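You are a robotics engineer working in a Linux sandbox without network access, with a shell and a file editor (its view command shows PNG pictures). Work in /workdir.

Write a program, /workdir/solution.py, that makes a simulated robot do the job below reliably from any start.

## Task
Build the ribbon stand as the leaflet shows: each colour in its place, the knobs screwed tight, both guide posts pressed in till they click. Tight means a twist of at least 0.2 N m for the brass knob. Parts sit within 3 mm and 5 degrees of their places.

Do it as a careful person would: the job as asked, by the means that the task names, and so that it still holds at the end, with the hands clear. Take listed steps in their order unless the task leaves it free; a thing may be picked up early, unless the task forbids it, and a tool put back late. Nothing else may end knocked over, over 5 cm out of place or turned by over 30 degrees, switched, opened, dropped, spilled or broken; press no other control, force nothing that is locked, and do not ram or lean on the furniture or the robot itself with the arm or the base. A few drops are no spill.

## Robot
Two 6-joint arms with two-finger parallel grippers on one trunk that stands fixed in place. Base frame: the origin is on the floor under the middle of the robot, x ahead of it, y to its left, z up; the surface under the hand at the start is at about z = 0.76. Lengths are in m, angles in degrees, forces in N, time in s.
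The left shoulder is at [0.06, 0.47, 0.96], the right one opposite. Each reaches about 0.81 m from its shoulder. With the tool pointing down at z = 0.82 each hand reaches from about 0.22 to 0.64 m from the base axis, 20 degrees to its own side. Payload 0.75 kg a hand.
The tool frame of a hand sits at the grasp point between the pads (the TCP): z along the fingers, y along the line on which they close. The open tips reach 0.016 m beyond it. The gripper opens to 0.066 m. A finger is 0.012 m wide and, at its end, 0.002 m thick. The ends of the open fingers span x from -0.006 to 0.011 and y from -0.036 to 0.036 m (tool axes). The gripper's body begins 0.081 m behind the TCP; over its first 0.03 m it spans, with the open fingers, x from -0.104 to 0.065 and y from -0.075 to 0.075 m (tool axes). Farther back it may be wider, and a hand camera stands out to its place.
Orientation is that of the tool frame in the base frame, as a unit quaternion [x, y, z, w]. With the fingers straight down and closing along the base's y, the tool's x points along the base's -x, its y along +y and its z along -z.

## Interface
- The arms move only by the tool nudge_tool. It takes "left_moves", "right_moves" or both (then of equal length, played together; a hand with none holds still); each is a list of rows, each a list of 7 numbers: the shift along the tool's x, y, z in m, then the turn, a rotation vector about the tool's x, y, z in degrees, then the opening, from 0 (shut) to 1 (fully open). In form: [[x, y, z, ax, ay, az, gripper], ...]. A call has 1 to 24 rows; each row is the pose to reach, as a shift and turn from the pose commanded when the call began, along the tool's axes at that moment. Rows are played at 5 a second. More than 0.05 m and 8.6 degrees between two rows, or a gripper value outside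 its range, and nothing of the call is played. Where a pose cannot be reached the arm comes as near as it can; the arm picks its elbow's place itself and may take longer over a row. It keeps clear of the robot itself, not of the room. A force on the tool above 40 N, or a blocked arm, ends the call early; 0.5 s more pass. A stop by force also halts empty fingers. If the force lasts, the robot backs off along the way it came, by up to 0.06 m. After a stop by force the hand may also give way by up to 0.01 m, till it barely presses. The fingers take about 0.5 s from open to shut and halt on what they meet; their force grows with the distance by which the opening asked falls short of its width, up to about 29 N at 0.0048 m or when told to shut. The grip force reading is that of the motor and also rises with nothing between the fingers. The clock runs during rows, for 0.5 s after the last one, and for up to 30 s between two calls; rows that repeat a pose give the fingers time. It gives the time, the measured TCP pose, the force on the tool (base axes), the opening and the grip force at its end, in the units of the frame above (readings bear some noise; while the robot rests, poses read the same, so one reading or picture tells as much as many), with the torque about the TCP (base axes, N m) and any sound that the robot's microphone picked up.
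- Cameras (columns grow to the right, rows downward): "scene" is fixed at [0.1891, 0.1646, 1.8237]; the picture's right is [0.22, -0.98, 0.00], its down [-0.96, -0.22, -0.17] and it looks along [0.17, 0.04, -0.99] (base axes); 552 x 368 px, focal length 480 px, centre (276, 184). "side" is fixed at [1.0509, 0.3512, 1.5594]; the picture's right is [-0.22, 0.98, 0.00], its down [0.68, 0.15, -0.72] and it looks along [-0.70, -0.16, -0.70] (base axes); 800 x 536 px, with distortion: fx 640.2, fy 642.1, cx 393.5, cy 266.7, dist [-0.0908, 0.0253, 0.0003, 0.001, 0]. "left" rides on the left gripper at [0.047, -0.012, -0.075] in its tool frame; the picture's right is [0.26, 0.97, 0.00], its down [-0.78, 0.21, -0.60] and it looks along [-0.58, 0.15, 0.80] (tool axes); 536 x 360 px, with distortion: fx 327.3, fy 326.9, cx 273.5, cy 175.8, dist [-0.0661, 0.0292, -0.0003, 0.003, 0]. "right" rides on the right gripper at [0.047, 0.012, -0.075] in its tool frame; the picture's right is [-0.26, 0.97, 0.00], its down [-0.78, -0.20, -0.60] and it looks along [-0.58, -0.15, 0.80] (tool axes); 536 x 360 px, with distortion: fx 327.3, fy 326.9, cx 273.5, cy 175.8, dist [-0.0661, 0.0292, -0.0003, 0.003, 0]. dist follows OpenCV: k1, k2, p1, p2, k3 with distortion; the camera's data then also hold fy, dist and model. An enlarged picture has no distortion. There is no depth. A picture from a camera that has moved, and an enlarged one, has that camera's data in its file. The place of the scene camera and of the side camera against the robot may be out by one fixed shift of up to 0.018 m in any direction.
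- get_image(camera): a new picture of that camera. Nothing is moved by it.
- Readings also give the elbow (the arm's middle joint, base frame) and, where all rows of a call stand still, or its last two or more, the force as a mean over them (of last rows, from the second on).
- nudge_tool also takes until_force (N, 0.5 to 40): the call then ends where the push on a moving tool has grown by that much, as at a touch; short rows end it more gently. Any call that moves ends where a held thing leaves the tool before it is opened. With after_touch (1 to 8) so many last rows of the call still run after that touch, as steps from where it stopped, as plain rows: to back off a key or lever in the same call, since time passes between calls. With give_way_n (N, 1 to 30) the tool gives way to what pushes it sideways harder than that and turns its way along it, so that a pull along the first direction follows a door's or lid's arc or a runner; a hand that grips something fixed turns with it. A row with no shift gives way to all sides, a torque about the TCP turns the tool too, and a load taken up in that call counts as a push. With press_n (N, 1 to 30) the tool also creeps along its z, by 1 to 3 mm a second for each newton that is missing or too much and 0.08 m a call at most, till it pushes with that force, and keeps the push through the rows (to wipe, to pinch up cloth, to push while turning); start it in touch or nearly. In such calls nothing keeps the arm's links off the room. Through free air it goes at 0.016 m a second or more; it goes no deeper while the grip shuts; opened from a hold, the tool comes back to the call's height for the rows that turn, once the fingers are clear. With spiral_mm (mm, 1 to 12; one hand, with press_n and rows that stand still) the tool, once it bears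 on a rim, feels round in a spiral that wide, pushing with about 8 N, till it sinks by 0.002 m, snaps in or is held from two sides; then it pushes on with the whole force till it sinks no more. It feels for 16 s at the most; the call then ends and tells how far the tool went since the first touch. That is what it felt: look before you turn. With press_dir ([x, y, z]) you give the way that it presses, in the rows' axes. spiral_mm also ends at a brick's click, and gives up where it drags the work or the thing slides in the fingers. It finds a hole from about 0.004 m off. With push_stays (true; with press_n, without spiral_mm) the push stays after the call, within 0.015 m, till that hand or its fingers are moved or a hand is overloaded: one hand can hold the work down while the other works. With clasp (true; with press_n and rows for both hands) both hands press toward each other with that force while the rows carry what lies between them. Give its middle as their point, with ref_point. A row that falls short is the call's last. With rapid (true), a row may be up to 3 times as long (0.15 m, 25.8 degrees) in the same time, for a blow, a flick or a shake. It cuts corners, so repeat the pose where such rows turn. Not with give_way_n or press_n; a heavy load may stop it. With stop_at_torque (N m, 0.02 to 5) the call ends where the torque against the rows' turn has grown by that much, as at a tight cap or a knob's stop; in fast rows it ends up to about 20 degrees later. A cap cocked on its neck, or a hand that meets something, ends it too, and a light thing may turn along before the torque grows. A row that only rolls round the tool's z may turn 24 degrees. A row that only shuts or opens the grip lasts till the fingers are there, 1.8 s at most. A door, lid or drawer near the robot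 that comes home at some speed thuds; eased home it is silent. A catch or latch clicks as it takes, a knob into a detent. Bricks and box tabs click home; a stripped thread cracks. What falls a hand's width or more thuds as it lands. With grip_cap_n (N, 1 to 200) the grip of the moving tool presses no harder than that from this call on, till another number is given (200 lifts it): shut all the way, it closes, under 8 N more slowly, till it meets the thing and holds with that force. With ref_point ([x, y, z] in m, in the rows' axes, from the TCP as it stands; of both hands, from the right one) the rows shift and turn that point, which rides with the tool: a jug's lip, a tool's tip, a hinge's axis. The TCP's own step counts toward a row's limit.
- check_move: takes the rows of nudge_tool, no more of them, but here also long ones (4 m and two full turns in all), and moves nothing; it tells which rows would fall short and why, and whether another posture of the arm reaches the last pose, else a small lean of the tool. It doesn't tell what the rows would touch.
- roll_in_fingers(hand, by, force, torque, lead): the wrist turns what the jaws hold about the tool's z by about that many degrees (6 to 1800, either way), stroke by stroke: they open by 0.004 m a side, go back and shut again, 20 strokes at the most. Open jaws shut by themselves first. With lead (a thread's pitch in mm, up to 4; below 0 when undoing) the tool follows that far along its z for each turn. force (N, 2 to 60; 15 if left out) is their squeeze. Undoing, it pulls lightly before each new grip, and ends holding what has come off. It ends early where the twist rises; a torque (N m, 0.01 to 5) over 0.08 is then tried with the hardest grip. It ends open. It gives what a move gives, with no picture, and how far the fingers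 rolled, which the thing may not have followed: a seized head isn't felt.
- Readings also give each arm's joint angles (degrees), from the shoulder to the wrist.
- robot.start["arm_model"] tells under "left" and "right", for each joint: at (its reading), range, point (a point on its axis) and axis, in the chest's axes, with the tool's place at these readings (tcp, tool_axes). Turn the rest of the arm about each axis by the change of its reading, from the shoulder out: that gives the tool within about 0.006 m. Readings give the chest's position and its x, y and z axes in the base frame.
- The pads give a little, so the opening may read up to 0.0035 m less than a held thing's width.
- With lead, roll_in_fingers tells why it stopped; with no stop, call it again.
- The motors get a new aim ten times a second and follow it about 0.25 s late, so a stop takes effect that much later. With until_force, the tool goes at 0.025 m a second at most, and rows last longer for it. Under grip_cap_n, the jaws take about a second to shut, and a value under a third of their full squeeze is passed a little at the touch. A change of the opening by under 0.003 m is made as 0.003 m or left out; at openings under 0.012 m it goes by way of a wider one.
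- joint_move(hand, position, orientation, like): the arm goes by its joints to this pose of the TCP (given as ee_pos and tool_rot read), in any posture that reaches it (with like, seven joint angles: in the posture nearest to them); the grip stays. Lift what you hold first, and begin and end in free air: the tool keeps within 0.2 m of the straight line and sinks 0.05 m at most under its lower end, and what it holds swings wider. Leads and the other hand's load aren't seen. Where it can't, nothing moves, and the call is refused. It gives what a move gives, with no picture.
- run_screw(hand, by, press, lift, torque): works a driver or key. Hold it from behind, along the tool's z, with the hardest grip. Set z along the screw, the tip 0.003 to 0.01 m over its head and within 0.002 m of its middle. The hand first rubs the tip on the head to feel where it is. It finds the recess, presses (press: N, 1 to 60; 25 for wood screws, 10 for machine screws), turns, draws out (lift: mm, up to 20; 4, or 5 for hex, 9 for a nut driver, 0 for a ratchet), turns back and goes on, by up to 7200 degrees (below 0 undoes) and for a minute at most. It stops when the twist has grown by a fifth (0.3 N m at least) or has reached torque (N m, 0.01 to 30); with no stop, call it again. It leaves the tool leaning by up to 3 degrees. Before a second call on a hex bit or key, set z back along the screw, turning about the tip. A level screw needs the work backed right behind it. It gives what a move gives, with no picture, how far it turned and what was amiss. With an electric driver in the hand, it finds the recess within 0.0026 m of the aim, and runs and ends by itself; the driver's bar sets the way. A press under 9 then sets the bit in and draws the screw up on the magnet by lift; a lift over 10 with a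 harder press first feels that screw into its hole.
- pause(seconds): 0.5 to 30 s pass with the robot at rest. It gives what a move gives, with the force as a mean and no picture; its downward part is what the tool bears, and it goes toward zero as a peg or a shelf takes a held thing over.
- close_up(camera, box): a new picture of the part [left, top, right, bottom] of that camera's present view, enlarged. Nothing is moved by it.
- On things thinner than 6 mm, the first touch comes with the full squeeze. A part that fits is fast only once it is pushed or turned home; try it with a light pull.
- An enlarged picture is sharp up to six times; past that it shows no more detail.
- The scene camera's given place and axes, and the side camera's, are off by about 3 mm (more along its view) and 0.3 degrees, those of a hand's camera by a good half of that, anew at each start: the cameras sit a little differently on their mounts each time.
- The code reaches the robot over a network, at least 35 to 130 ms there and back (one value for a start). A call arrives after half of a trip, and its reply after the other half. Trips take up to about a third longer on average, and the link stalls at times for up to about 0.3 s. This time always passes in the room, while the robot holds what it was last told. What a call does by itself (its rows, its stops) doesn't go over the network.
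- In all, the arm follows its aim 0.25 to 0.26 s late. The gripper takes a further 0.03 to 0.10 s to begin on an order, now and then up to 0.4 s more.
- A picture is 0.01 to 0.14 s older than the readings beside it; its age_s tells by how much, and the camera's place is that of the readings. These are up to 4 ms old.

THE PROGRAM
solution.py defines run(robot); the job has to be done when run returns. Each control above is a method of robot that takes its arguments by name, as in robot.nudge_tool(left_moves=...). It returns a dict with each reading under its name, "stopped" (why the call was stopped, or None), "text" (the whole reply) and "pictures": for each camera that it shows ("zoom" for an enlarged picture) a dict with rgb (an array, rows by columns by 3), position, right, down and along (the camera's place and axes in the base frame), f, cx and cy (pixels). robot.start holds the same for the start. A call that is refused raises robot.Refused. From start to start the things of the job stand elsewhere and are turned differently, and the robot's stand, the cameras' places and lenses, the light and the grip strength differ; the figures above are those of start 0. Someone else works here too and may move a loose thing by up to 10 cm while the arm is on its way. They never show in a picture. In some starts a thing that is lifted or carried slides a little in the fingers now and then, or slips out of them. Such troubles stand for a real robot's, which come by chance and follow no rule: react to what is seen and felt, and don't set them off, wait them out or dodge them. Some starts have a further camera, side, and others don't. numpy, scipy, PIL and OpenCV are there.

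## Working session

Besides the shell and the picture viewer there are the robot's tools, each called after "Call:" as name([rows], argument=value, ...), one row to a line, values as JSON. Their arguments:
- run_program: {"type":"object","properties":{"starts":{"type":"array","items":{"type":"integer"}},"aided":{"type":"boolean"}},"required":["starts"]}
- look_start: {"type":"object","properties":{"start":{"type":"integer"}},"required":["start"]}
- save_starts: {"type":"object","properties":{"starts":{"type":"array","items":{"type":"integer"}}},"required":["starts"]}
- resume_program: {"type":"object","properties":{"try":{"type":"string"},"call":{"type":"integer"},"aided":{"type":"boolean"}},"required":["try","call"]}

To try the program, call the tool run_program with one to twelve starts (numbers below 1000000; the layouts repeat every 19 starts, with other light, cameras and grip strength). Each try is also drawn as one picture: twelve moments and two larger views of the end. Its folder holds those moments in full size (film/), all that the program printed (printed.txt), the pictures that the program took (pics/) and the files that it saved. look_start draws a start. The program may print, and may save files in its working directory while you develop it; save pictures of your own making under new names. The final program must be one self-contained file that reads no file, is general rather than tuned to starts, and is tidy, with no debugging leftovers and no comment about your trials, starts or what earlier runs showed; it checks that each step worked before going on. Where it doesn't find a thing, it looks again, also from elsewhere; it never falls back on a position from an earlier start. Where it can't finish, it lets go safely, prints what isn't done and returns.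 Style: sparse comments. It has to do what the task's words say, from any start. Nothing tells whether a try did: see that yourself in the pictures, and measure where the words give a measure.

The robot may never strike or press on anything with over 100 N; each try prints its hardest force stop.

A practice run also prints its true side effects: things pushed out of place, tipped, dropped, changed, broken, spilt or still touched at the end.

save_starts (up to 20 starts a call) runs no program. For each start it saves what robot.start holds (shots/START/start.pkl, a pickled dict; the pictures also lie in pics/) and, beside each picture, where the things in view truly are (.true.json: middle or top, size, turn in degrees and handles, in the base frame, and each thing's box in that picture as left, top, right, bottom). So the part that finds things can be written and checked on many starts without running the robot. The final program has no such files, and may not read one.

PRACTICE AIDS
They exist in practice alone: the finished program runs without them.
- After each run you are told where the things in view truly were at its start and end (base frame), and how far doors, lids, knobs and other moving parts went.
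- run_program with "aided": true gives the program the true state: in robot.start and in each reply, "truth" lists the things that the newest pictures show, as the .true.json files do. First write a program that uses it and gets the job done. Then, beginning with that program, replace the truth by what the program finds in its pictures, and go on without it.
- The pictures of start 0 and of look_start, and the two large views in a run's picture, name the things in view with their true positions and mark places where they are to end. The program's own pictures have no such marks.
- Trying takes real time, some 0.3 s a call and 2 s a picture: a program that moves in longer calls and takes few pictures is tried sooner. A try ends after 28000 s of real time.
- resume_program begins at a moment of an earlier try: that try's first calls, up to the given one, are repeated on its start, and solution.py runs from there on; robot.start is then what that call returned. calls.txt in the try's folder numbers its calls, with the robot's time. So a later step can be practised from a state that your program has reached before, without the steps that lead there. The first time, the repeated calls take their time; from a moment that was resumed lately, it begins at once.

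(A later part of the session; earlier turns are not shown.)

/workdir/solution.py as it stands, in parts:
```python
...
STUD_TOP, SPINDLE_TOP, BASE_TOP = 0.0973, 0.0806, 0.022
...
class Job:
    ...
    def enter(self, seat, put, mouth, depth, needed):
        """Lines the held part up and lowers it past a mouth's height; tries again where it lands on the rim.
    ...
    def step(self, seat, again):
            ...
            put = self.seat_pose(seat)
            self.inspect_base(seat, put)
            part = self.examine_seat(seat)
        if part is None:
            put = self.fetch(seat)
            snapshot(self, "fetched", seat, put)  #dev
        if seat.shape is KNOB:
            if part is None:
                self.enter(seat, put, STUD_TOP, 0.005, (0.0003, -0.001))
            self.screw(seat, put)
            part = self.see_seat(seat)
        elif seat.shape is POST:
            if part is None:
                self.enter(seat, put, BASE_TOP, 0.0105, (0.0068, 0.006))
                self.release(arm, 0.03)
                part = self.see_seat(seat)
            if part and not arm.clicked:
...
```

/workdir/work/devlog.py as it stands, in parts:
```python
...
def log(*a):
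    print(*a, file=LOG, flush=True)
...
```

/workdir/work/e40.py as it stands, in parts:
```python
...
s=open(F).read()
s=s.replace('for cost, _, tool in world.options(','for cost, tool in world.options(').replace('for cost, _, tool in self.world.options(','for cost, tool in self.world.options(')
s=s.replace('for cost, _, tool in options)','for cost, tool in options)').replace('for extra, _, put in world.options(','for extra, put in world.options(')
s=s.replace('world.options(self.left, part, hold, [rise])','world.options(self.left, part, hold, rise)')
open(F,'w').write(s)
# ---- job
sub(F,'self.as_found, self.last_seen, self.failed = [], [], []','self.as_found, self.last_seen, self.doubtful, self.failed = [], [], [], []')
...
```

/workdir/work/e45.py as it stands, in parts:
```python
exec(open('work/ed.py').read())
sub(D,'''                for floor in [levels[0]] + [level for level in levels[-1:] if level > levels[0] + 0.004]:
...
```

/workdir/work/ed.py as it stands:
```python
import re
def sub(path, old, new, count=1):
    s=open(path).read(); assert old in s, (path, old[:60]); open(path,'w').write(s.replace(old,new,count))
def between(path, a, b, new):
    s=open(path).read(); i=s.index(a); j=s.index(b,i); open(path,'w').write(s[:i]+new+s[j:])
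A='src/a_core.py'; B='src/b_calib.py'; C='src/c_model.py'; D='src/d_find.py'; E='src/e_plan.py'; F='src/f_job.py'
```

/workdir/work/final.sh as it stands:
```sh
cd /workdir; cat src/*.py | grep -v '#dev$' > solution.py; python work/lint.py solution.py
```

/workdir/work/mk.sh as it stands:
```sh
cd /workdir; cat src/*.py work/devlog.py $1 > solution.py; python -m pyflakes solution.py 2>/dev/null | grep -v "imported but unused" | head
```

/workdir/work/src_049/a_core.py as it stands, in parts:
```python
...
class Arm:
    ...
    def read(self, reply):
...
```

```bash
cd /workdir; python - <<'E'
import glob,re
rows=[]
for f in sorted(glob.glob('runs/04[389]_*/log.txt')):
    L=open(f).read().split('\n'); ink=False; cur=None; out=[]
    for l in L:
        if l.startswith('STEP'):
            if cur: out.append(cur)
            cur=[] if 'knob' in l else None
        elif cur is not None:
            m=re.match(r'  entered (\S+) \[(.*)\]',l)
            if m:
                v=[float(x) for x in m[2].split()]
                cur.append('%s(%.1f)'%(m[1],(v[0]**2+v[1]**2)**.5))
            if l.startswith('TROUBLE'): cur.append('T:'+l[8:36])
            if 'stroke twist' in l: cur.append('s')
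    print(f[5:18],' | '.join(''.join(x if x=='s' else x+' ' for x in c) for c in out if c))
E
```

```text
043_start1976 -1.3(0.7) sssssss | -1.1(0.6) sssssss | -0.8(0.1) sssssss
043_start1977 T:the knob is not where it was  | -1.5(0.1) sssssss | -2.8(0.8) sssssss | 5.4(1.3) 0.5(0.5) sssssss
043_start1978 0.1(0.6) -0.3(0.8) sssssss | 0.3(0.8) 0.5(0.4) sssssss | -0.2(0.2) -0.2(0.2) sssssss
043_start1979 -0.6(0.2) sssssss | -0.8(0.3) sssssss | 0.9(0.7) 0.9(0.6) sssssss
043_start1981 -1.6(0.5) sssssss | -0.7(0.6) ssssssss | -1.0(0.7) ssssssss
043_start1982 -2.2(1.0) ssssssss | -1.9(0.6) ssssssss | -1.5(1.5) sssssssss
043_start1983 -0.7(0.7) sssssss | -0.7(0.5) sssssss | -0.2(0.2) -1.3(0.9) sssssss
043_start1985 -1.3(0.8) sssssss | -1.2(0.2) sssssss | -1.3(0.6) sssssss
043_start1986 -1.7(0.6) sssssss | -1.8(0.6) ssssssss | -1.7(1.1) sssssssss
043_start1987 -2.1(0.5) sssssssss | -1.8(0.1) sssssssss | -1.1(0.1) sssssss
043_start1990 T:the right arm fell short: st  | 0.6(0.4) 0.1(0.4) sssssss | -0.1(0.8) 0.1(0.2) sssssss | -0.2(0.6) -0.7(0.8) sssssssT:the left arm was stopped: st  | s
043_start1993 -0.8(0.1) sssssss | -0.1(0.6) 0.5(0.5) ssssssss | 0.7(0.9) 1.5(0.9) 1.4(2.5) 0.3(2.0) ssssssss
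048_start1995 -1.6(0.3) sssssss | -1.2(0.4) sssssss | -1.3(1.5) ssssssT:the left arm was stopped: st  | -5.0(0.8) s
048_start1996 -1.7(0.3) ssssssss | -1.0(0.4) sssssss | -0.3(1.1) sssssss
048_start1997 -0.8(0.6) ssssssss | -1.1(0.1) ssssssss | -0.5(0.6) ssssssss
048_start1998 -0.8(0.4) sssssss | -1.1(0.5) sssssss | -1.2(0.4) sssssss
048_start1999 T:the knob is not where it was  | -0.6(0.5) sssssss | -1.5(0.5) ssssssss | -0.3(0.2) -2.1(0.8) sssssss
048_start2003 -1.0(0.4) sssssss | -0.4(0.5) sssssssss | -0.9(0.3) ssssssss
048_start2007 -0.4(0.5) ssssssss | -2.6(1.0) ssssssss | -2.4(0.6) ssssssss
048_start2008 -1.4(0.2) sssssssT:the left arm fell short: sto  | ss | 0.2(0.3) -1.5(0.7) sssssss | -1.8(0.5) sssssss
048_start2010 -0.6(0.5) sssssss | 1.9(0.5) 1.2(0.2) 0.6(4.1) sT:the knob is not on its stud  | -1.4(0.5) sssssss | -0.6(0.1) sssssss
048_start2011 -1.7(0.6) ssssssss | -0.7(0.4) sssssssss | -1.2(1.1) ssssssss
048_start2012 -1.0(0.2) sssssss | -0.2(0.4) -0.8(0.3) sT:the knob is not on its stud  | 0.4(0.5) -0.8(1.0) sssssss | T:no knob is found  | 0.4(1.0) 0.2(0.1) ssssssss
048_start2013 -2.3(1.0) sssssss | -1.2(0.1) sssssss | -1.3(0.3) sssssss
049_start2014 T:the knob is not where it was  | -1.3(0.2) sssssss | -0.7(0.6) sssssss | -1.4(1.4) sssssss
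049_start2016 0.1(1.0) -0.0(0.6) sssssss | 2.5(3.6) 2.7(1.4) T:the knob sits too far off th  | T:the left arm fell short: sto  | -0.4(0.3) ssssssss | -0.3(0.6) -0.3(0.8) sssssss
049_start2017 0.2(0.4) 0.1(0.2) sssssss | 0.8(0.5) 0.5(0.5) sssssss | 0.7(1.1) 1.4(0.2) 1.7(2.3) 1.4(2.1) 1.7(1.4) 1.5(2.8) T:the knob does not go in  | T:the left arm fell short: sto  | 0.9(0.8) 1.6(1.2) 1.5(3.3) 1.1(1.6) 1.2(2.2) 1.4(1.1) T:the knob does not go in  | 0.6(0.3) 1.4(0.3) 1.7(2.3) 0.9(2.4) sssssss
049_start2019 -1.5(0.6) sssssss | -1.1(0.3) sssssss | -1.4(1.7) sssssss
049_start2020 -1.6(0.6) ssssssss | -2.2(0.0) sssssssss | -1.3(0.6) sssssssss
049_start2021 -0.6(0.3) ssssssss | -0.1(0.8) 0.0(0.5) ssssssss | T:the right arm fell short: st  | -0.2(0.7) -1.1(0.4) sssssss
049_start2023 -1.7(0.4) sssssssss | -1.0(0.2) ssssssss | -2.0(0.4) ssssssss
049_start2024 -1.4(0.1) sssssss | -0.2(0.3) -0.2(0.3) sssssss | -1.3(0.7) sssssss
049_start2025 -2.0(1.6) sssssss | -2.0(0.7) sssssss | T:the knob is not where it was  | 0.6(1.0) 1.1(0.3) 1.7(2.2) 0.9(1.2) ssssssss
049_start2026 -1.9(0.2) ssssssss | -1.2(0.1) ssssssss | -2.7(0.1) ssssssss
049_start2028 -0.2(0.3) 0.5(0.9) sssssss | T:the knob sits too far off th  | 0.4(0.7) 0.0(0.4) sssssss | -0.9(0.4) sssssss
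049_start2029 -0.8(0.5) sssssss | -1.7(0.7) sssssss | -1.1(1.2) sssssss
```

```bash
cd /workdir; python - <<'E'
exec(open('work/ed.py').read())
sub(F,'self.enter(seat, put, STUD_TOP, 0.005, (0.0003, -0.001))','self.enter(seat, put, STUD_TOP, 0.005, (0.0003, -0.0022))')
E
grep -n -B1 -A22 "STEP knob" runs/049_start2016/log.txt | grep -v "peg\|examined\|found" | sed -n 24,75p | cut -c1-170; sh work/final.sh; grep -n "#" solution.py | cut -c1-170
```

```text
289-    sunk 2 above 5.0 beyond 1.11 [-7.6  4.4 10. ]
--
354-  seat [0.34 0.23 0.2 ] 0.9
355:STEP knob False
356-  SNAP 587 step 922.5 cpu 53
357-  plan 0 0.0
358-  #106 fit knob 0.73 [1.3 2.  1.9] [ 1.6 -0.7  0.6] 
359-  #107 fit knob 0.71 [0.9 0.1 0.1] [-0.2  0.9  0. ] 
360-  #108 fit knob 0.76 [-0.3  0.3  0.2] [ 0.7  0.8 -0.6] 
361-    settled 0 [-0.09 -0.75] above -0.0 askew -0.16
362-    settled 0 [-0.89  0.09] above 5.2 askew -0.07
363-    sunk 2 above -1.5 beyond 0.05 [-5.4 10.4  1.7]
364-  gripped 0.0262 26.1 [-0.95  0.71  1.32]
365-    slid 0.3033704697388737 0.499114751673694
366-  #109 held knob 0.50 [ 3.2 -1.   6.7] [ 0.2 -2.5  0.2] G [ 3.4 -1.1 25.4] [ 0.06  0.01 -1.  ] w 26.2
367-  SNAP 602 fetched 939.8 cpu 53
368-    slid 0.589100984326555 0.8348290629082334
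369-  #110 held knob 0.83 [-1.1  0.2  5.7] [0.2 6.6 2.2] G [ 3.5 -0.9 31.1] [-0.06  0.01 -1.  ] w 26.2
370-  #111 fit base 0.91 [ 0.   0.1 -0. ] [ 0. -0.  0.] 
371-    settled 4 [ 0.24 -0.01] above 8.2 askew 0.23
372-    sunk 2 above 7.5 beyond 1.36 [-3.2  1.8 11.2]
373-  entered 2.5 [-3.36  1.27  9.2 ]
374-  #112 held knob 0.78 [-0.2  0.1  0.6] [0.  0.8 0. ] G [ 3.5 -0.8 31.7] [-0.07  0.01 -1.  ] w 26.2
375-  #113 fit base 0.82 [ 0.3  0.4 -0.2] [-0.1 -0.  -0.2] 
376-    settled 2 [-0.32 -0.14] above 6.1 askew 0.06
377-    sunk 1 above 7.7 beyond 1.00 [-7.   4.3  9.4]
--
385-  #117 fit base 0.79 [-0.4 -0.2  0.7] [-0.  -0.  -0.1] 
386:STEP knob True
387-  SNAP 651 step 985.5 cpu 57
388-  #118 fit base 0.83 [ 0.6  0.5 -0.6] [-0.2  0.   0.3] 
402-  plan 0 0.1
403-  #126 fit knob 0.69 [ 0.5  0.7 -0.9] [ 1.9 -3.   0.1] 
404-  #127 fit knob 0.78 [ 0.2 -0.1  0.1] [ 0.1 -0.2 -0.5] 
405-    settled 0 [-0.3   0.34] above -0.0 askew 0.30
406-    settled 1 [-0.48  0.3 ] above 4.9 askew -0.06
407-    sunk 1 above 0.8 beyond 0.13 [-2.6  2.2  2.2]
408-  gripped 0.0262 26.0 [ 0.21 -1.45 -0.64]
--
414-  #130 fit base 0.80 [-0.6 -0.4  0.7] [-0.  -0.  -0.3] 
415:STEP knob True
416-  SNAP 720 step 1095.9 cpu 68
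417-  #131 fit base 0.84 [ 0.5  0.2 -0.6] [-0.   0.   0.2] 
432-  plan None inf
433-  relay left -30 5.5 [305.   -0.  765.4] [0. 0. 1.]
434-  #139 fit knob 0.69 [-0.7 -0.  -1.2] [-0.4 -0.5  0.2] 
435-  #140 fit knob 0.65 [-0.4  0.2  0.9] [-0.1  0.1  0.7] 
436-    settled 0 [-0.11 -0.68] above -0.0 askew 0.34
437-    settled 0 [-0.52 -0.68] above 3.7 askew 0.40
--
514-  seat [-0.01  0.27  1.  ] 0.3
515:STEP knob False
attrs never read set()
2102 lines
23:# ---------------------------------------------------------------- geometry
118:# ---------------------------------------------------------------- pictures
216:# ---------------------------------------------------------------- arms
222:    STIFFNESS = np.array([3, 4.6, 4, 0.6, 0.65, 0.17])  # N m a degree
239:        # How far each joint rests from its command after a move down and after a move up its scale.
541:# ---------------------------------------------------------------- overhead camera and calibration
671:# ---------------------------------------------------------------- shapes
677:        self.rods = np.reshape(rods, (-1, 5)) / 1000  # x, y, radius, low, high
678:        self.blocks = np.reshape(blocks, (-1, 4)) / 1000  # half length, half width, low, high
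726:# The base's y points from the row of holes to the row of spindles.
781:# ---------------------------------------------------------------- fitting shapes to pictures
887:# ---------------------------------------------------------------- finding things
889:# Log colour against that of the boards: red over green, blue over green, brightness; and how far each may stray.
1114:# ---------------------------------------------------------------- planning holds
1116:# A finger's sections (z, x from, x to, thickness) and the boxes of the hand's body, in the tool's frame, in mm.
1283:# ---------------------------------------------------------------- the job
1285:# Poses (x, y, z, yaw, lean, way of the lean) from which each hand's camera sees the table for the calibration.
1297:# How far off the base may be, in mm and degrees.
1305:# The leaflet's steps, as places in the base's frame.
1324:    # ------------------------------------------------------------ moving
1353:    # ------------------------------------------------------------ seeing
1553:    # ------------------------------------------------------------ picking up and setting down
1695:    # ------------------------------------------------------------ planning
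1867:    # ------------------------------------------------------------ building
1883:            if seat.shape is not BAR:  # The bar hides too much of the base.
1885:            if felt:  # A picture tells little of how low a post hangs, but a touch does.
1958:                twist = 0  # The fingertips may have rubbed on the bar.
1965:            if twist:  # The fingers slipped round the knob, which may have dragged the base.
```

```bash
cd /workdir; cp -r src work/src_050; cp solution.py work/final_050.py; tail -62 solution.py
```

```text
        """Slides the base a little towards the left arm, where that would have to work stretched out."""
        arm, base, world = self.left, self.world.base, self.world
        tools = [raised(holds(seat.shape)[0].tool(base.T @ seat.T, 0), 0.015) for seat in STEPS[-5:]]
        outline = apply(base.T, BASE.lines[0][BASE.lines[0][:, 2] < 0.001] + UP * 0.004)

        def cost(shift):
            way = outline + np.linspace(0, 1, 6)[1:, None, None] * shift
            if shift.any() and (clearance(way, world.things(base)) < np.minimum(
                    clearance(outline, world.things(base)) - 0.0005, 0.008)).any():
                return np.inf
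            stretch = max(0.945, *(arm.stretch(shifted(tool, shift)) for tool in tools))
            return stretch + 0.012 * shift.any() + 0.1 * np.linalg.norm(shift)

        shift = min((length * heading(way) for length in (0, 0.015, 0.025) for way in range(0, 360, 15)), key=cost)
        if not shift.any():
            return
        spindle = apply(base.T, np.array([*SPINDLES[1], 62]) / 1000)
        tool = min((pose(hand_rotation(bearing(shift) + side), spindle) for side in (-90, 90)),
                   key=lambda tool: abs(wrap(bearing(-tool[:3, 0]) - bearing(spindle - arm.shoulder))))
        arm.opening = 0.04
        self.travel(arm, raised(tool, 0.06))
        arm.go(tool, 0.01)
        arm.grip(0.022)
        arm.go(shifted(tool, shift + 0.003 * unit(shift)), 0.003)
        arm.grip(0.04)
        arm.rise(0.06)
        base.T = shifted(base.T, shift)
        self.survey()

    def insist(self, seat):
        """Does a step, starting over from a fresh look at the table where it goes wrong."""
        for attempt in range(10):
            try:
                if attempt:
                    self.let_go()
                    self.survey()
                if not self.as_found:
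                    self.take_stock(seat.name)
                    self.draw_near()
                return self.step(seat, attempt > 0)
            except (Trouble, self.robot.Refused, ValueError, cv2.error) as trouble:
                print("Trying again, as", trouble)
        raise Trouble("the %s could not be fitted" % seat.name)

    def build(self):
        self.prepare()
        for seat in STEPS:
            self.insist(seat)


def run(robot):
    job = Job(robot)
    try:
        job.build()
        print("The ribbon stand is built.")
    except Exception as trouble:
        print("Stopped, as %s. Not done: %s." % (trouble, ", ".join(
            seat.name for seat in STEPS if seat not in job.world.placed)))
    try:
        job.let_go()
    except (Trouble, robot.Refused) as trouble:
        print("The hands are not clear, as", trouble)
```

Call:
run_program(starts=[2015,2018,2022,2027,2030,2031,2032,50008,123457,777777,31415,900001])

```text
start 2015: the program ran to its end; ended at 1945 s after 1171 calls; force stops 0; side effects: none; picture: runs/050_start2015/film.png
truly, at the start (base frame, m): ribbon stand base middle [0.512, 0.196, 0.808], turned 42.0 degrees; spacer ring middle [0.464, 0.595, 0.773], turned -159.0 degrees; wide red reel middle [0.391, 0.574, 0.782], turned -19.0 degrees; narrow white reel middle [0.553, -0.009, 0.776], turned -30.0 degrees; spacer ring middle [0.535, 0.669, 0.772], turned -13.0 degrees; wide yellow reel middle [0.411, 0.475, 0.782], turned 140.0 degrees; narrow purple reel middle [0.391, 0.013, 0.776], turned 79.0 degrees; spacer ring middle [0.392, 0.383, 0.772], turned 40.0 degrees; wide green reel middle [0.448, 0.721, 0.774], turned 138.0 degrees; narrow blue reel middle [0.588, -0.138, 0.776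], turned -73.0 degrees; top bar middle [0.557, 0.524, 0.781], turned -89.0 degrees; brass knob middle [0.494, -0.18, 0.77], turned 20.0 degrees; brass knob middle [0.469, -0.053, 0.778], turned 137.0 degrees; brass knob middle [0.422, -0.168, 0.778], turned -127.0 degrees; guide post middle [0.397, -0.077, 0.775], turned -147.0 degrees; guide post middle [0.43, -0.115, 0.776], turned -177.0 degrees
truly, at the end (base frame, m): ribbon stand base middle [0.501, 0.216, 0.808], turned 41.0 degrees; spacer ring middle [0.489, 0.23, 0.787], turned -174.0 degrees; wide red reel middle [0.427, 0.177, 0.807], turned 56.0 degrees; narrow white reel middle [0.427, 0.176, 0.83], turned 61.0 degrees; spacer ring middle [0.551, 0.284, 0.787], turned -61.0 degrees; wide yellow reel middle [0.49, 0.229, 0.807], turned -147.0 degrees; narrow purple reel middle [0.489, 0.229, 0.83], turned 153.0 degrees; spacer ring middle [0.427, 0.177, 0.787], turned 35.0 degrees; wide green reel middle [0.551, 0.283, 0.807], turned -131.0 degrees; narrow blue reel middle [0.552, 0.283, 0.83], turned 137.0 degrees; top bar middle [0.489, 0.229, 0.845], turned -139.0 degrees; brass knob middle [0.552, 0.283, 0.86], turned 124.0 degrees; brass knob middle [0.427, 0.177, 0.86], turned -176.0 degrees; brass knob middle [0.489, 0.23, 0.86], turned -103.0 degrees; guide post middle [0.496, 0.159, 0.8], turned 24.0 degrees; guide post middle [0.558, 0.213, 0.8], turned 26.0 degrees
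Trying again, as the knob is not where it was seen
The ribbon stand is built.

start 2018: the program ran to its end; ended at 1890 s after 1146 calls; force stops 0; side effects: none; picture: runs/050_start2018/film.png
truly, at the start (base frame, m): ribbon stand base middle [0.404, 0.23, 0.808], turned -33.0 degrees; spacer ring middle [0.335, 0.616, 0.773], turned -126.0 degrees; wide red reel middle [0.305, 0.706, 0.774], turned -28.0 degrees; narrow white reel middle [0.48, -0.006, 0.776], turned -90.0 degrees; spacer ring middle [0.358, 0.542, 0.773], turned -73.0 degrees; wide yellow reel middle [0.304, 0.461, 0.782], turned 31.0 degrees; narrow purple reel middle [0.296, 0.021, 0.776], turned 158.0 degrees; spacer ring middle [0.379, 0.485, 0.773], turned -85.0 degrees; wide green reel middle [0.391, 0.725, 0.774], turned 92.0 degrees; narrow blue reel middle [0.4, -0.006, 0.776], turned -90.0 degrees; top bar middle [0.444, 0.525, 0.781], turned -90.0 degrees; brass knob middle [0.29, -0.079, 0.778], turned -66.0 degrees; brass knob middle [0.407, -0.118, 0.778], turned -113.0 degrees; brass knob middle [0.484, -0.139, 0.778], turned -13.0 degrees; guide post middle [0.392, -0.163, 0.775], turned -21.0 degrees; guide post middle [0.27, -0.145, 0.771], turned -106.0 degrees
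truly, at the end (base frame, m): ribbon stand base middle [0.402, 0.232, 0.808], turned -33.0 degrees; spacer ring middle [0.412, 0.247, 0.787], turned 128.0 degrees; wide red reel middle [0.344, 0.292, 0.807], turned -57.0 degrees; narrow white reel middle [0.344, 0.292, 0.83], turned -74.0 degrees; spacer ring middle [0.344, 0.292, 0.787], turned -148.0 degrees; wide yellow reel middle [0.412, 0.247, 0.807], turned -45.0 degrees; narrow purple reel middle [0.412, 0.246, 0.83], turned -170.0 degrees; spacer ring middle [0.481, 0.201, 0.787], turned -114.0 degrees; wide green reel middle [0.48, 0.202, 0.807], turned -11.0 degrees; narrow blue reel middle [0.481, 0.201, 0.83], turned -75.0 degrees; top bar middle [0.412, 0.246, 0.845], turned 147.0 degrees; brass knob middle [0.344, 0.292, 0.86], turned 98.0 degrees; brass knob middle [0.412, 0.247, 0.86], turned -24.0 degrees; brass knob middle [0.481, 0.201, 0.86], turned 110.0 degrees; guide post middle [0.414, 0.176, 0.8], turned 88.0 degrees; guide post middle [0.346, 0.221, 0.8], turned 94.0 degrees
Trying again, as the green reel is not where it was seen
Trying again, as the right arm fell short: stopped in row 5 (right hand): the held thing left the tool; the commanded pose is now the measured one
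The ribbon stand is built.

start 2022: the program ran to its end; ended at 1809 s after 1142 calls; force stops 0; side effects: none; picture: runs/050_start2022/film.png
truly, at the start (base frame, m): ribbon stand base middle [0.412, 0.252, 0.808], turned 170.0 degrees; spacer ring middle [0.406, 0.608, 0.773], turned -150.0 degrees; wide red reel middle [0.432, 0.757, 0.774], turned -133.0 degrees; narrow white reel middle [0.497, 0.074, 0.776], turned -147.0 degrees; spacer ring middle [0.36, 0.552, 0.773], turned -32.0 degrees; wide yellow reel middle [0.32, 0.445, 0.782], turned 153.0 degrees; narrow purple reel middle [0.29, 0.075, 0.776], turned -101.0 degrees; spacer ring middle [0.401, 0.447, 0.773], turned -147.0 degrees; wide green reel middle [0.329, 0.683, 0.782], turned 66.0 degrees; narrow blue reel middle [0.377, -0.023, 0.776], turned -105.0 degrees; top bar middle [0.465, 0.546, 0.781], turned -96.0 degrees; brass knob middle [0.286, -0.129, 0.77], turned 85.0 degrees; brass knob middle [0.363, -0.087, 0.778], turned 20.0 degrees; brass knob middle [0.446, -0.003, 0.778], turned 108.0 degrees; guide post middle [0.258, -0.031, 0.773], turned -158.0 degrees; guide post middle [0.316, -0.047, 0.776], turned 49.0 degrees
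truly, at the end (base frame, m): ribbon stand base middle [0.409, 0.253, 0.808], turned 170.0 degrees; spacer ring middle [0.326, 0.249, 0.787], turned -151.0 degrees; wide red reel middle [0.487, 0.221, 0.807], turned 150.0 degrees; narrow white reel middle [0.487, 0.222, 0.83], turned -117.0 degrees; spacer ring middle [0.487, 0.222, 0.787], turned -105.0 degrees; wide yellow reel middle [0.406, 0.235, 0.807], turned -162.0 degrees; narrow purple reel middle [0.406, 0.235, 0.83], turned 18.0 degrees; spacer ring middle [0.406, 0.235, 0.787], turned 143.0 degrees; wide green reel middle [0.326, 0.249, 0.807], turned -69.0 degrees; narrow blue reel middle [0.326, 0.249, 0.83], turned 179.0 degrees; top bar middle [0.406, 0.236, 0.845], turned 170.0 degrees; brass knob middle [0.326, 0.249, 0.86], turned 41.0 degrees; brass knob middle [0.406, 0.235, 0.86], turned -24.0 degrees; brass knob middle [0.487, 0.222, 0.86], turned 177.0 degrees; guide post middle [0.457, 0.286, 0.8], turned -26.0 degrees; guide post middle [0.376, 0.299, 0.8], turned -4.0 degrees
Trying again, as the fingers do not get down round the guide post
The ribbon stand is built.

start 2027: the program ran to its end; ended at 1787 s after 1048 calls; force stops 0; side effects: none; picture: runs/050_start2027/film.png
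truly, at the start (base frame, m): ribbon stand base middle [0.472, 0.291, 0.808], turned 25.0 degrees; spacer ring middle [0.507, 0.806, 0.765], turned 127.0 degrees; wide red reel middle [0.342, 0.627, 0.782], turned 0.0 degrees; narrow white reel middle [0.559, 0.125, 0.776], turned -175.0 degrees; spacer ring middle [0.425, 0.713, 0.773], turned 33.0 degrees; wide yellow reel middle [0.363, 0.487, 0.782], turned 7.0 degrees; narrow purple reel middle [0.372, 0.106, 0.776], turned -93.0 degrees; spacer ring middle [0.486, 0.478, 0.771], turned 14.0 degrees; wide green reel middle [0.338, 0.758, 0.782], turned 37.0 degrees; narrow blue reel middle [0.452, 0.101, 0.776], turned -93.0 degrees; top bar middle [0.494, 0.625, 0.781], turned -90.0 degrees; brass knob middle [0.395, 0.038, 0.778], turned 172.0 degrees; brass knob middle [0.525, -0.053, 0.778], turned -18.0 degrees; brass knob middle [0.515, -0.004, 0.778], turned 96.0 degrees; guide post middle [0.46, -0.005, 0.776], turned -168.0 degrees; guide post middle [0.515, 0.071, 0.776], turned -136.0 degrees
truly, at the end (base frame, m): ribbon stand base middle [0.467, 0.292, 0.808], turned 25.0 degrees; spacer ring middle [0.534, 0.344, 0.787], turned 82.0 degrees; wide red reel middle [0.385, 0.273, 0.807], turned 45.0 degrees; narrow white reel middle [0.386, 0.273, 0.83], turned -78.0 degrees; spacer ring middle [0.459, 0.309, 0.787], turned 17.0 degrees; wide yellow reel middle [0.459, 0.308, 0.807], turned 82.0 degrees; narrow purple reel middle [0.46, 0.309, 0.83], turned -18.0 degrees; spacer ring middle [0.385, 0.273, 0.787], turned -38.0 degrees; wide green reel middle [0.534, 0.344, 0.807], turned -8.0 degrees; narrow blue reel middle [0.535, 0.344, 0.83], turned -33.0 degrees; top bar middle [0.46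, 0.308, 0.845], turned -155.0 degrees; brass knob middle [0.386, 0.273, 0.86], turned -57.0 degrees; brass knob middle [0.534, 0.343, 0.86], turned 78.0 degrees; brass knob middle [0.46, 0.308, 0.86], turned 138.0 degrees; guide post middle [0.522, 0.273, 0.8], turned 161.0 degrees; guide post middle [0.447, 0.238, 0.8], turned -28.0 degrees
The ribbon stand is built.

start 2030: the program ran to its end; ended at 1717 s after 1057 calls; force stops 0; side effects: none; picture: runs/050_start2030/film.png
truly, at the start (base frame, m): ribbon stand base middle [0.407, 0.338, 0.808], turned -14.0 degrees; spacer ring middle [0.376, 0.789, 0.765], turned 81.0 degrees; wide red reel middle [0.32, 0.618, 0.782], turned -94.0 degrees; narrow white reel middle [0.481, 0.104, 0.776], turned -99.0 degrees; spacer ring middle [0.469, 0.755, 0.771], turned 123.0 degrees; wide yellow reel middle [0.269, 0.528, 0.781], turned -1.0 degrees; narrow purple reel middle [0.302, 0.138, 0.776], turned -57.0 degrees; spacer ring middle [0.386, 0.566, 0.773], turned 57.0 degrees; wide green reel middle [0.302, 0.755, 0.782], turned -162.0 degrees; narrow blue reel middle [0.402, 0.116, 0.776], turned -99.0 degrees; top bar middle [0.449, 0.609, 0.781], turned -94.0 degrees; brass knob middle [0.359, 0.009, 0.778], turned -127.0 degrees; brass knob middle [0.367, 0.056, 0.778], turned 162.0 degrees; brass knob middle [0.436, 0.022, 0.778], turned -24.0 degrees; guide post middle [0.462, -0.025, 0.776], turned 114.0 degrees; guide post middle [0.356, -0.053, 0.771], turned -116.0 degrees
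truly, at the end (base frame, m): ribbon stand base middle [0.406, 0.335, 0.808], turned -13.0 degrees; spacer ring middle [0.41, 0.353, 0.787], turned -9.0 degrees; wide red reel middle [0.329, 0.372, 0.807], turned -78.0 degrees; narrow white reel middle [0.33, 0.371, 0.83], turned -54.0 degrees; spacer ring middle [0.489, 0.334, 0.787], turned 19.0 degrees; wide yellow reel middle [0.41, 0.353, 0.807], turned -33.0 degrees; narrow purple reel middle [0.41, 0.352, 0.83], turned -102.0 degrees; spacer ring middle [0.33, 0.372, 0.787], turned -19.0 degrees; wide green reel middle [0.489, 0.334, 0.807], turned 93.0 degrees; narrow blue reel middle [0.489, 0.334, 0.83], turned -85.0 degrees; top bar middle [0.409, 0.353, 0.845], turned 167.0 degrees; brass knob middle [0.41, 0.353, 0.86], turned -5.0 degrees; brass knob middle [0.33, 0.372, 0.86], turned -127.0 degrees; brass knob middle [0.49, 0.334, 0.86], turned 52.0 degrees; guide post middle [0.437, 0.287, 0.8], turned -70.0 degrees; guide post middle [0.357, 0.306, 0.8], turned -56.0 degrees
The ribbon stand is built.

start 2031: the program ran to its end; ended at 2036 s after 1284 calls; force stops 0; side effects: none; picture: runs/050_start2031/film.png
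truly, at the start (base frame, m): ribbon stand base middle [0.386, 0.239, 0.808], turned -178.0 degrees; spacer ring middle [0.328, 0.607, 0.773], turned -164.0 degrees; wide red reel middle [0.324, 0.509, 0.782], turned -91.0 degrees; narrow white reel middle [0.515, 0.026, 0.775], turned -67.0 degrees; spacer ring middle [0.421, 0.653, 0.772], turned -128.0 degrees; wide yellow reel middle [0.29, 0.38, 0.782], turned -70.0 degrees; narrow purple reel middle [0.32, -0.006, 0.776], turned -90.0 degrees; spacer ring middle [0.381, 0.383, 0.773], turned -136.0 degrees; wide green reel middle [0.35, 0.713, 0.774], turned -86.0 degrees; narrow blue reel middle [0.4, -0.017, 0.776], turned -118.0 degrees; top bar middle [0.454, 0.508, 0.781], turned -91.0 degrees; brass knob middle [0.313, -0.062, 0.778], turned 83.0 degrees; brass knob middle [0.404, -0.107, 0.778], turned -91.0 degrees; brass knob middle [0.413, -0.178, 0.77], turned 165.0 degrees; guide post middle [0.47, -0.213, 0.768], turned 59.0 degrees; guide post middle [0.338, -0.18, 0.771], turned -53.0 degrees
truly, at the end (base frame, m): ribbon stand base middle [0.38, 0.236, 0.808], turned -177.0 degrees; spacer ring middle [0.464, 0.223, 0.787], turned 137.0 degrees; wide red reel middle [0.463, 0.222, 0.807], turned -119.0 degrees; narrow white reel middle [0.464, 0.222, 0.83], turned -28.0 degrees; spacer ring middle [0.3, 0.213, 0.787], turned 147.0 degrees; wide yellow reel middle [0.382, 0.218, 0.807], turned -100.0 degrees; narrow purple reel middle [0.382, 0.218, 0.83], turned 16.0 degrees; spacer ring middle [0.381, 0.218, 0.787], turned -159.0 degrees; wide green reel middle [0.3, 0.213, 0.807], turned -55.0 degrees; narrow blue reel middle [0.3, 0.213, 0.83], turned -57.0 degrees; top bar middle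 [0.381, 0.218, 0.845], turned -177.0 degrees; brass knob middle [0.463, 0.223, 0.86], turned -165.0 degrees; brass knob middle [0.381, 0.218, 0.86], turned -55.0 degrees; brass knob middle [0.3, 0.214, 0.86], turned -169.0 degrees; guide post middle [0.337, 0.274, 0.8], turned -59.0 degrees; guide post middle [0.419, 0.279, 0.8], turned 1.0 degrees
Trying again, as the guide post is not in its place
The ribbon stand is built.

start 2032: the program ran to its end; ended at 955 s after 652 calls; force stops 0; side effects: none; picture: runs/050_start2032/film.png
truly, at the start (base frame, m): ribbon stand base middle [0.418, 0.205, 0.808], turned 162.0 degrees; spacer ring middle [0.346, 0.534, 0.773], turned -116.0 degrees; wide red reel middle [0.313, 0.622, 0.782], turned 45.0 degrees; narrow white reel middle [0.498, 0.033, 0.775], turned -107.0 degrees; spacer ring middle [0.298, 0.707, 0.765], turned -148.0 degrees; wide yellow reel middle [0.344, 0.461, 0.782], turned 2.0 degrees; narrow purple reel middle [0.32, -0.006, 0.776], turned -90.0 degrees; spacer ring middle [0.385, 0.392, 0.773], turned 112.0 degrees; wide green reel middle [0.412, 0.717, 0.774], turned 165.0 degrees; narrow blue reel middle [0.4, -0.006, 0.776], turned -90.0 degrees; top bar middle [0.452, 0.517, 0.781], turned -92.0 degrees; brass knob middle [0.344, -0.094, 0.778], turned 56.0 degrees; brass knob middle [0.302, -0.151, 0.778], turned -133.0 degrees; brass knob middle [0.48, -0.084, 0.778], turned -90.0 degrees; guide post middle [0.475, -0.176, 0.773], turned -147.0 degrees; guide post middle [0.377, -0.192, 0.768], turned 124.0 degrees
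truly, at the end (base frame, m): ribbon stand base middle [0.419, 0.204, 0.808], turned 161.0 degrees; spacer ring middle [0.492, 0.16, 0.787], turned -84.0 degrees; wide red reel middle [0.491, 0.161, 0.807], turned 46.0 degrees; narrow white reel middle [0.492, 0.16, 0.83], turned -34.0 degrees; spacer ring middle [0.335, 0.213, 0.787], turned 98.0 degrees; wide yellow reel middle [0.413, 0.187, 0.807], turned 31.0 degrees; narrow purple reel middle [0.32, -0.006, 0.776], turned -90.0 degrees; spacer ring middle [0.413, 0.187, 0.787], turned 141.0 degrees; wide green reel middle [0.335, 0.213, 0.807], turned 149.0 degrees; narrow blue reel middle [0.4, -0.006, 0.776], turned -90.0 degrees; top bar middle [0.452, 0.517, 0.781], turned -92.0 degrees; brass knob middle [0.344, -0.094, 0.778], turned 56.0 degrees; brass knob middle [0.302, -0.151, 0.778], turned -133.0 degrees; brass knob middle [0.48, -0.084, 0.778], turned -90.0 degrees; guide post middle [0.475, -0.176, 0.773], turned -147.0 degrees; guide post middle [0.377, -0.192, 0.768], turned 124.0 degrees
Trying again, as the white reel is not in its place
Trying again, as the white reel is not in its place
Trying again, as the white reel is not in its place
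Trying again, as the white reel is not in its place
Trying again, as the white reel is not in its place
Trying again, as the white reel is not in its place
Trying again, as the white reel is not in its place
Trying again, as the white reel is not in its place
Trying again, as the white reel is not in its place
Trying again, as the white reel is not in its place
Stopped, as the white reel could not be fitted. Not done: white reel, purple reel, blue reel, top bar, knob, knob, knob, guide post, guide post.

start 50008: the program ran to its end; ended at 1905 s after 1137 calls; force stops 0; side effects: none; picture: runs/050_start50008/film.png
truly, at the start (base frame, m): ribbon stand base middle [0.463, 0.147, 0.808], turned -10.0 degrees; spacer ring middle [0.454, 0.573, 0.773], turned -92.0 degrees; wide red reel middle [0.378, 0.485, 0.782], turned -92.0 degrees; narrow white reel middle [0.527, -0.033, 0.776], turned 90.0 degrees; spacer ring middle [0.375, 0.558, 0.773], turned -1.0 degrees; wide yellow reel middle [0.376, 0.395, 0.782], turned -92.0 degrees; narrow purple reel middle [0.348, -0.069, 0.776], turned -81.0 degrees; spacer ring middle [0.438, 0.346, 0.773], turned 91.0 degrees; wide green reel middle [0.37, 0.622, 0.782], turned 78.0 degrees; narrow blue reel middle [0.438, -0.026, 0.776], turned -14.0 degrees; top bar middle [0.508, 0.481, 0.781], turned -92.0 degrees; brass knob middle [0.361, -0.146, 0.778], turned -81.0 degrees; brass knob middle [0.403, -0.123, 0.778], turned 26.0 degrees; brass knob middle [0.493, -0.16, 0.778], turned 132.0 degrees; guide post middle [0.448, -0.124, 0.776], turned 0.0 degrees; guide post middle [0.333, -0.198, 0.774], turned -171.0 degrees
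truly, at the end (base frame, m): ribbon stand base middle [0.439, 0.163, 0.808], turned -8.0 degrees; spacer ring middle [0.524, 0.169, 0.787], turned -79.0 degrees; wide red reel middle [0.361, 0.193, 0.807], turned -59.0 degrees; narrow white reel middle [0.361, 0.192, 0.83], turned 136.0 degrees; spacer ring middle [0.361, 0.192, 0.787], turned -88.0 degrees; wide yellow reel middle [0.442, 0.181, 0.807], turned -59.0 degrees; narrow purple reel middle [0.442, 0.18, 0.83], turned -34.0 degrees; spacer ring middle [0.442, 0.18, 0.787], turned 141.0 degrees; wide green reel middle [0.524, 0.169, 0.807], turned 61.0 degrees; narrow blue reel middle [0.524, 0.169, 0.83], turned 32.0 degrees; top bar middle [0.441, 0.181, 0.845], turned 172.0 degrees; brass knob middle [0.442, 0.18, 0.86], turned 1.0 degrees; brass knob middle [0.36, 0.192, 0.86], turned -143.0 degrees; brass knob middle [0.523, 0.169, 0.86], turned 120.0 degrees; guide post middle [0.393, 0.129, 0.8], turned 139.0 degrees; guide post middle [0.474, 0.117, 0.8], turned -23.0 degrees
Trying again, as the knob is not where it was seen
The ribbon stand is built.

start 123457: the program ran to its end; ended at 2532 s after 1484 calls; force stops 0; side effects: none; picture: runs/050_start123457/film.png
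truly, at the start (base frame, m): ribbon stand base middle [0.394, 0.234, 0.808], turned 143.0 degrees; spacer ring middle [0.4, 0.538, 0.773], turned -101.0 degrees; wide red reel middle [0.455, 0.675, 0.781], turned 5.0 degrees; narrow white reel middle [0.508, 0.004, 0.776], turned 96.0 degrees; spacer ring middle [0.288, 0.715, 0.765], turned -86.0 degrees; wide yellow reel middle [0.287, 0.45, 0.781], turned 55.0 degrees; narrow purple reel middle [0.294, 0.028, 0.776], turned -112.0 degrees; spacer ring middle [0.41, 0.433, 0.773], turned -87.0 degrees; wide green reel middle [0.303, 0.61, 0.782], turned -20.0 degrees; narrow blue reel middle [0.4, -0.006, 0.776], turned -90.0 degrees; top bar middle [0.46, 0.526, 0.781], turned -87.0 degrees; brass knob middle [0.298, -0.152, 0.778], turned 22.0 degrees; brass knob middle [0.379, -0.085, 0.778], turned 73.0 degrees; brass knob middle [0.315, -0.094, 0.778], turned 85.0 degrees; guide post middle [0.387, -0.139, 0.776], turned -134.0 degrees; guide post middle [0.475, -0.18, 0.772], turned -104.0 degrees
truly, at the end (base frame, m): ribbon stand base middle [0.384, 0.242, 0.808], turned 143.0 degrees; spacer ring middle [0.374, 0.228, 0.787], turned 173.0 degrees; wide red reel middle [0.438, 0.178, 0.807], turned -117.0 degrees; narrow white reel middle [0.438, 0.178, 0.83], turned 111.0 degrees; spacer ring middle [0.438, 0.178, 0.787], turned -144.0 degrees; wide yellow reel middle [0.373, 0.228, 0.807], turned 20.0 degrees; narrow purple reel middle [0.372, 0.228, 0.83], turned -96.0 degrees; spacer ring middle [0.308, 0.277, 0.787], turned -148.0 degrees; wide green reel middle [0.307, 0.277, 0.807], turned -71.0 degrees; narrow blue reel middle [0.307, 0.277, 0.83], turned 164.0 degrees; top bar middle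 [0.373, 0.229, 0.845], turned 143.0 degrees; brass knob middle [0.307, 0.277, 0.86], turned -149.0 degrees; brass knob middle [0.373, 0.228, 0.86], turned 33.0 degrees; brass knob middle [0.439, 0.179, 0.86], turned 156.0 degrees; guide post middle [0.44, 0.25, 0.8], turned -24.0 degrees; guide post middle [0.375, 0.299, 0.8], turned 109.0 degrees
Trying again, as the knob is not on its stud
Trying again, as the knob is not on its stud
Trying again, as the knob is not on its stud
The ribbon stand is built.

start 777777: the program ran to its end; ended at 1986 s after 1178 calls; force stops 0; side effects: none; picture: runs/050_start777777/film.png
truly, at the start (base frame, m): ribbon stand base middle [0.392, 0.195, 0.808], turned -57.0 degrees; spacer ring middle [0.37, 0.515, 0.773], turned -121.0 degrees; wide red reel middle [0.342, 0.72, 0.774], turned 171.0 degrees; narrow white reel middle [0.52, -0.01, 0.775], turned 124.0 degrees; spacer ring middle [0.467, 0.663, 0.771], turned -22.0 degrees; wide yellow reel middle [0.32, 0.387, 0.782], turned 162.0 degrees; narrow purple reel middle [0.32, -0.006, 0.776], turned -90.0 degrees; spacer ring middle [0.461, 0.379, 0.771], turned -24.0 degrees; wide green reel middle [0.3, 0.582, 0.782], turned 177.0 degrees; narrow blue reel middle [0.4, -0.006, 0.776], turned -90.0 degrees; top bar middle [0.443, 0.519, 0.781], turned -91.0 degrees; brass knob middle [0.459, -0.184, 0.77], turned -112.0 degrees; brass knob middle [0.296, -0.14, 0.778], turned -49.0 degrees; brass knob middle [0.48, -0.084, 0.778], turned -90.0 degrees; guide post middle [0.423, -0.056, 0.776], turned -12.0 degrees; guide post middle [0.395, -0.134, 0.776], turned 29.0 degrees
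truly, at the end (base frame, m): ribbon stand base middle [0.39, 0.197, 0.808], turned -57.0 degrees; spacer ring middle [0.361, 0.276, 0.787], turned 143.0 degrees; wide red reel middle [0.36, 0.276, 0.807], turned 106.0 degrees; narrow white reel middle [0.361, 0.275, 0.83], turned 119.0 degrees; spacer ring middle [0.45, 0.138, 0.787], turned -144.0 degrees; wide yellow reel middle [0.405, 0.207, 0.807], turned 162.0 degrees; narrow purple reel middle [0.406, 0.207, 0.83], turned -30.0 degrees; spacer ring middle [0.406, 0.207, 0.787], turned -36.0 degrees; wide green reel middle [0.45, 0.137, 0.807], turned 116.0 degrees; narrow blue reel middle [0.45, 0.138, 0.83], turned -105.0 degrees; top bar middle [0.404, 0.207, 0.845], turned 123.0 degrees; brass knob middle [0.45, 0.138, 0.86], turned -169.0 degrees; brass knob middle [0.361, 0.275, 0.86], turned -121.0 degrees; brass knob middle [0.405, 0.206, 0.86], turned -47.0 degrees; guide post middle [0.335, 0.209, 0.8], turned 98.0 degrees; guide post middle [0.379, 0.14, 0.8], turned 86.0 degrees
Trying again, as the right arm fell short: stopped in row 4 (right hand): the held thing left the tool; the commanded pose is now the measured one
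The ribbon stand is built.

start 31415: the program ran to its end; ended at 2191 s after 1311 calls; force stops 0; side effects: none; picture: runs/050_start31415/film.png
truly, at the start (base frame, m): ribbon stand base middle [0.412, 0.252, 0.808], turned 170.0 degrees; spacer ring middle [0.406, 0.608, 0.773], turned -150.0 degrees; wide red reel middle [0.432, 0.757, 0.774], turned -133.0 degrees; narrow white reel middle [0.497, 0.074, 0.776], turned -147.0 degrees; spacer ring middle [0.36, 0.552, 0.773], turned -32.0 degrees; wide yellow reel middle [0.32, 0.445, 0.782], turned 153.0 degrees; narrow purple reel middle [0.29, 0.075, 0.776], turned -101.0 degrees; spacer ring middle [0.401, 0.447, 0.773], turned -147.0 degrees; wide green reel middle [0.329, 0.683, 0.782], turned 66.0 degrees; narrow blue reel middle [0.377, -0.023, 0.776], turned -105.0 degrees; top bar middle [0.465, 0.546, 0.781], turned -96.0 degrees; brass knob middle [0.286, -0.129, 0.77], turned 85.0 degrees; brass knob middle [0.363, -0.087, 0.778], turned 20.0 degrees; brass knob middle [0.446, -0.003, 0.778], turned 108.0 degrees; guide post middle [0.258, -0.031, 0.773], turned -158.0 degrees; guide post middle [0.316, -0.047, 0.776], turned 49.0 degrees
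truly, at the end (base frame, m): ribbon stand base middle [0.406, 0.255, 0.808], turned 168.0 degrees; spacer ring middle [0.322, 0.254, 0.787], turned 141.0 degrees; wide red reel middle [0.483, 0.222, 0.807], turned 118.0 degrees; narrow white reel middle [0.483, 0.222, 0.83], turned -148.0 degrees; spacer ring middle [0.483, 0.222, 0.787], turned 4.0 degrees; wide yellow reel middle [0.402, 0.237, 0.807], turned 168.0 degrees; narrow purple reel middle [0.403, 0.238, 0.83], turned -24.0 degrees; spacer ring middle [0.402, 0.237, 0.787], turned -87.0 degrees; wide green reel middle [0.322, 0.254, 0.807], turned -41.0 degrees; narrow blue reel middle [0.322, 0.253, 0.83], turned 179.0 degrees; top bar middle [0.403, 0.239, 0.845], turned 168.0 degrees; brass knob middle [0.322, 0.254, 0.86], turned -164.0 degrees; brass knob middle [0.402, 0.238, 0.86], turned 117.0 degrees; brass knob middle [0.483, 0.221, 0.86], turned 101.0 degrees; guide post middle [0.454, 0.286, 0.8], turned 30.0 degrees; guide post middle [0.374, 0.303, 0.8], turned -60.0 degrees
Trying again, as the purple reel is not where it was seen
Trying again, as the knob is not seen in the fingers
Trying again, as the right arm fell short: stopped in row 1 (right hand): the held thing left the tool; the commanded pose is now the measured one
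Trying again, as the right arm fell short: stopped in row 4 (right hand): the held thing left the tool; the commanded pose is now the measured one
The ribbon stand is built.

start 900001: the program ran to its end; ended at 2157 s after 1344 calls; force stops 0; side effects: none; picture: runs/050_start900001/film.png
truly, at the start (base frame, m): ribbon stand base middle [0.464, 0.151, 0.808], turned 30.0 degrees; spacer ring middle [0.438, 0.565, 0.773], turned -90.0 degrees; wide red reel middle [0.488, 0.64, 0.779], turned -44.0 degrees; narrow white reel middle [0.513, -0.057, 0.776], turned -112.0 degrees; spacer ring middle [0.373, 0.674, 0.765], turned 86.0 degrees; wide yellow reel middle [0.392, 0.331, 0.782], turned -44.0 degrees; narrow purple reel middle [0.342, -0.057, 0.775], turned -109.0 degrees; spacer ring middle [0.447, 0.412, 0.773], turned -5.0 degrees; wide green reel middle [0.375, 0.522, 0.782], turned 88.0 degrees; narrow blue reel middle [0.428, -0.065, 0.776], turned -10.0 degrees; top bar middle [0.494, 0.475, 0.781], turned -90.0 degrees; brass knob middle [0.373, -0.168, 0.778], turned 62.0 degrees; brass knob middle [0.477, -0.181, 0.778], turned 45.0 degrees; brass knob middle [0.533, -0.195, 0.778], turned 5.0 degrees; guide post middle [0.342, -0.26, 0.768], turned 79.0 degrees; guide post middle [0.33, -0.124, 0.771], turned -152.0 degrees
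truly, at the end (base frame, m): ribbon stand base middle [0.457, 0.155, 0.808], turned 30.0 degrees; spacer ring middle [0.448, 0.171, 0.787], turned -58.0 degrees; wide red reel middle [0.378, 0.13, 0.807], turned -104.0 degrees; narrow white reel middle [0.378, 0.13, 0.83], turned 159.0 degrees; spacer ring middle [0.378, 0.13, 0.787], turned 43.0 degrees; wide yellow reel middle [0.448, 0.171, 0.807], turned 75.0 degrees; narrow purple reel middle [0.448, 0.171, 0.83], turned -76.0 degrees; spacer ring middle [0.519, 0.211, 0.787], turned 55.0 degrees; wide green reel middle [0.519, 0.212, 0.807], turned 57.0 degrees; narrow blue reel middle [0.519, 0.212, 0.83], turned 80.0 degrees; top bar middle [0.447, 0.171, 0.845], turned 30.0 degrees; brass knob middle [0.377, 0.13, 0.86], turned -80.0 degrees; brass knob middle [0.448, 0.171, 0.86], turned -109.0 degrees; brass knob middle [0.519, 0.212, 0.86], turned 8.0 degrees; guide post middle [0.513, 0.141, 0.8], turned 164.0 degrees; guide post middle [0.442, 0.1, 0.8], turned 15.0 degrees
Trying again, as the knob is not where it was seen
Trying again, as the guide post is not where it was seen
The ribbon stand is built.
```

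```bash
cd /workdir; sh work/mk.sh; cat work/show.py
```

```text
exec(open('/workdir/work/dev.py').read())
N=notes(sys.argv[1]); ims=[]
for i in sys.argv[2:]:
    n=N[int(i)]; p=npic(n)
    if n['thing']:
        t,o=nthings(n)
        im=draw(p,[t],o,scale=536/p.size[0]) if p.size[0]<1000 else draw(p,[t],o,scale=360,crop=0.15)
    else: im=cv2.resize(gam(p.rgb),(536,360),interpolation=cv2.INTER_AREA)
    pad=np.zeros((360,536,3),np.uint8); pad[:im.shape[0],:im.shape[1]]=im[:360,:536]; im=pad
    cv2.putText(im,f"{i} {n['what']}",(4,14),0,0.5,(0,255,255),1); ims.append(im)
c=3 if len(ims)>4 else 2 if len(ims)>1 else 1
while len(ims)%c: ims.append(ims[0]*0)
cv2.imwrite('/workdir/work/a.png',np.vstack([np.hstack(ims[i:i+c]) for i in range(0,len(ims),c)]))
```

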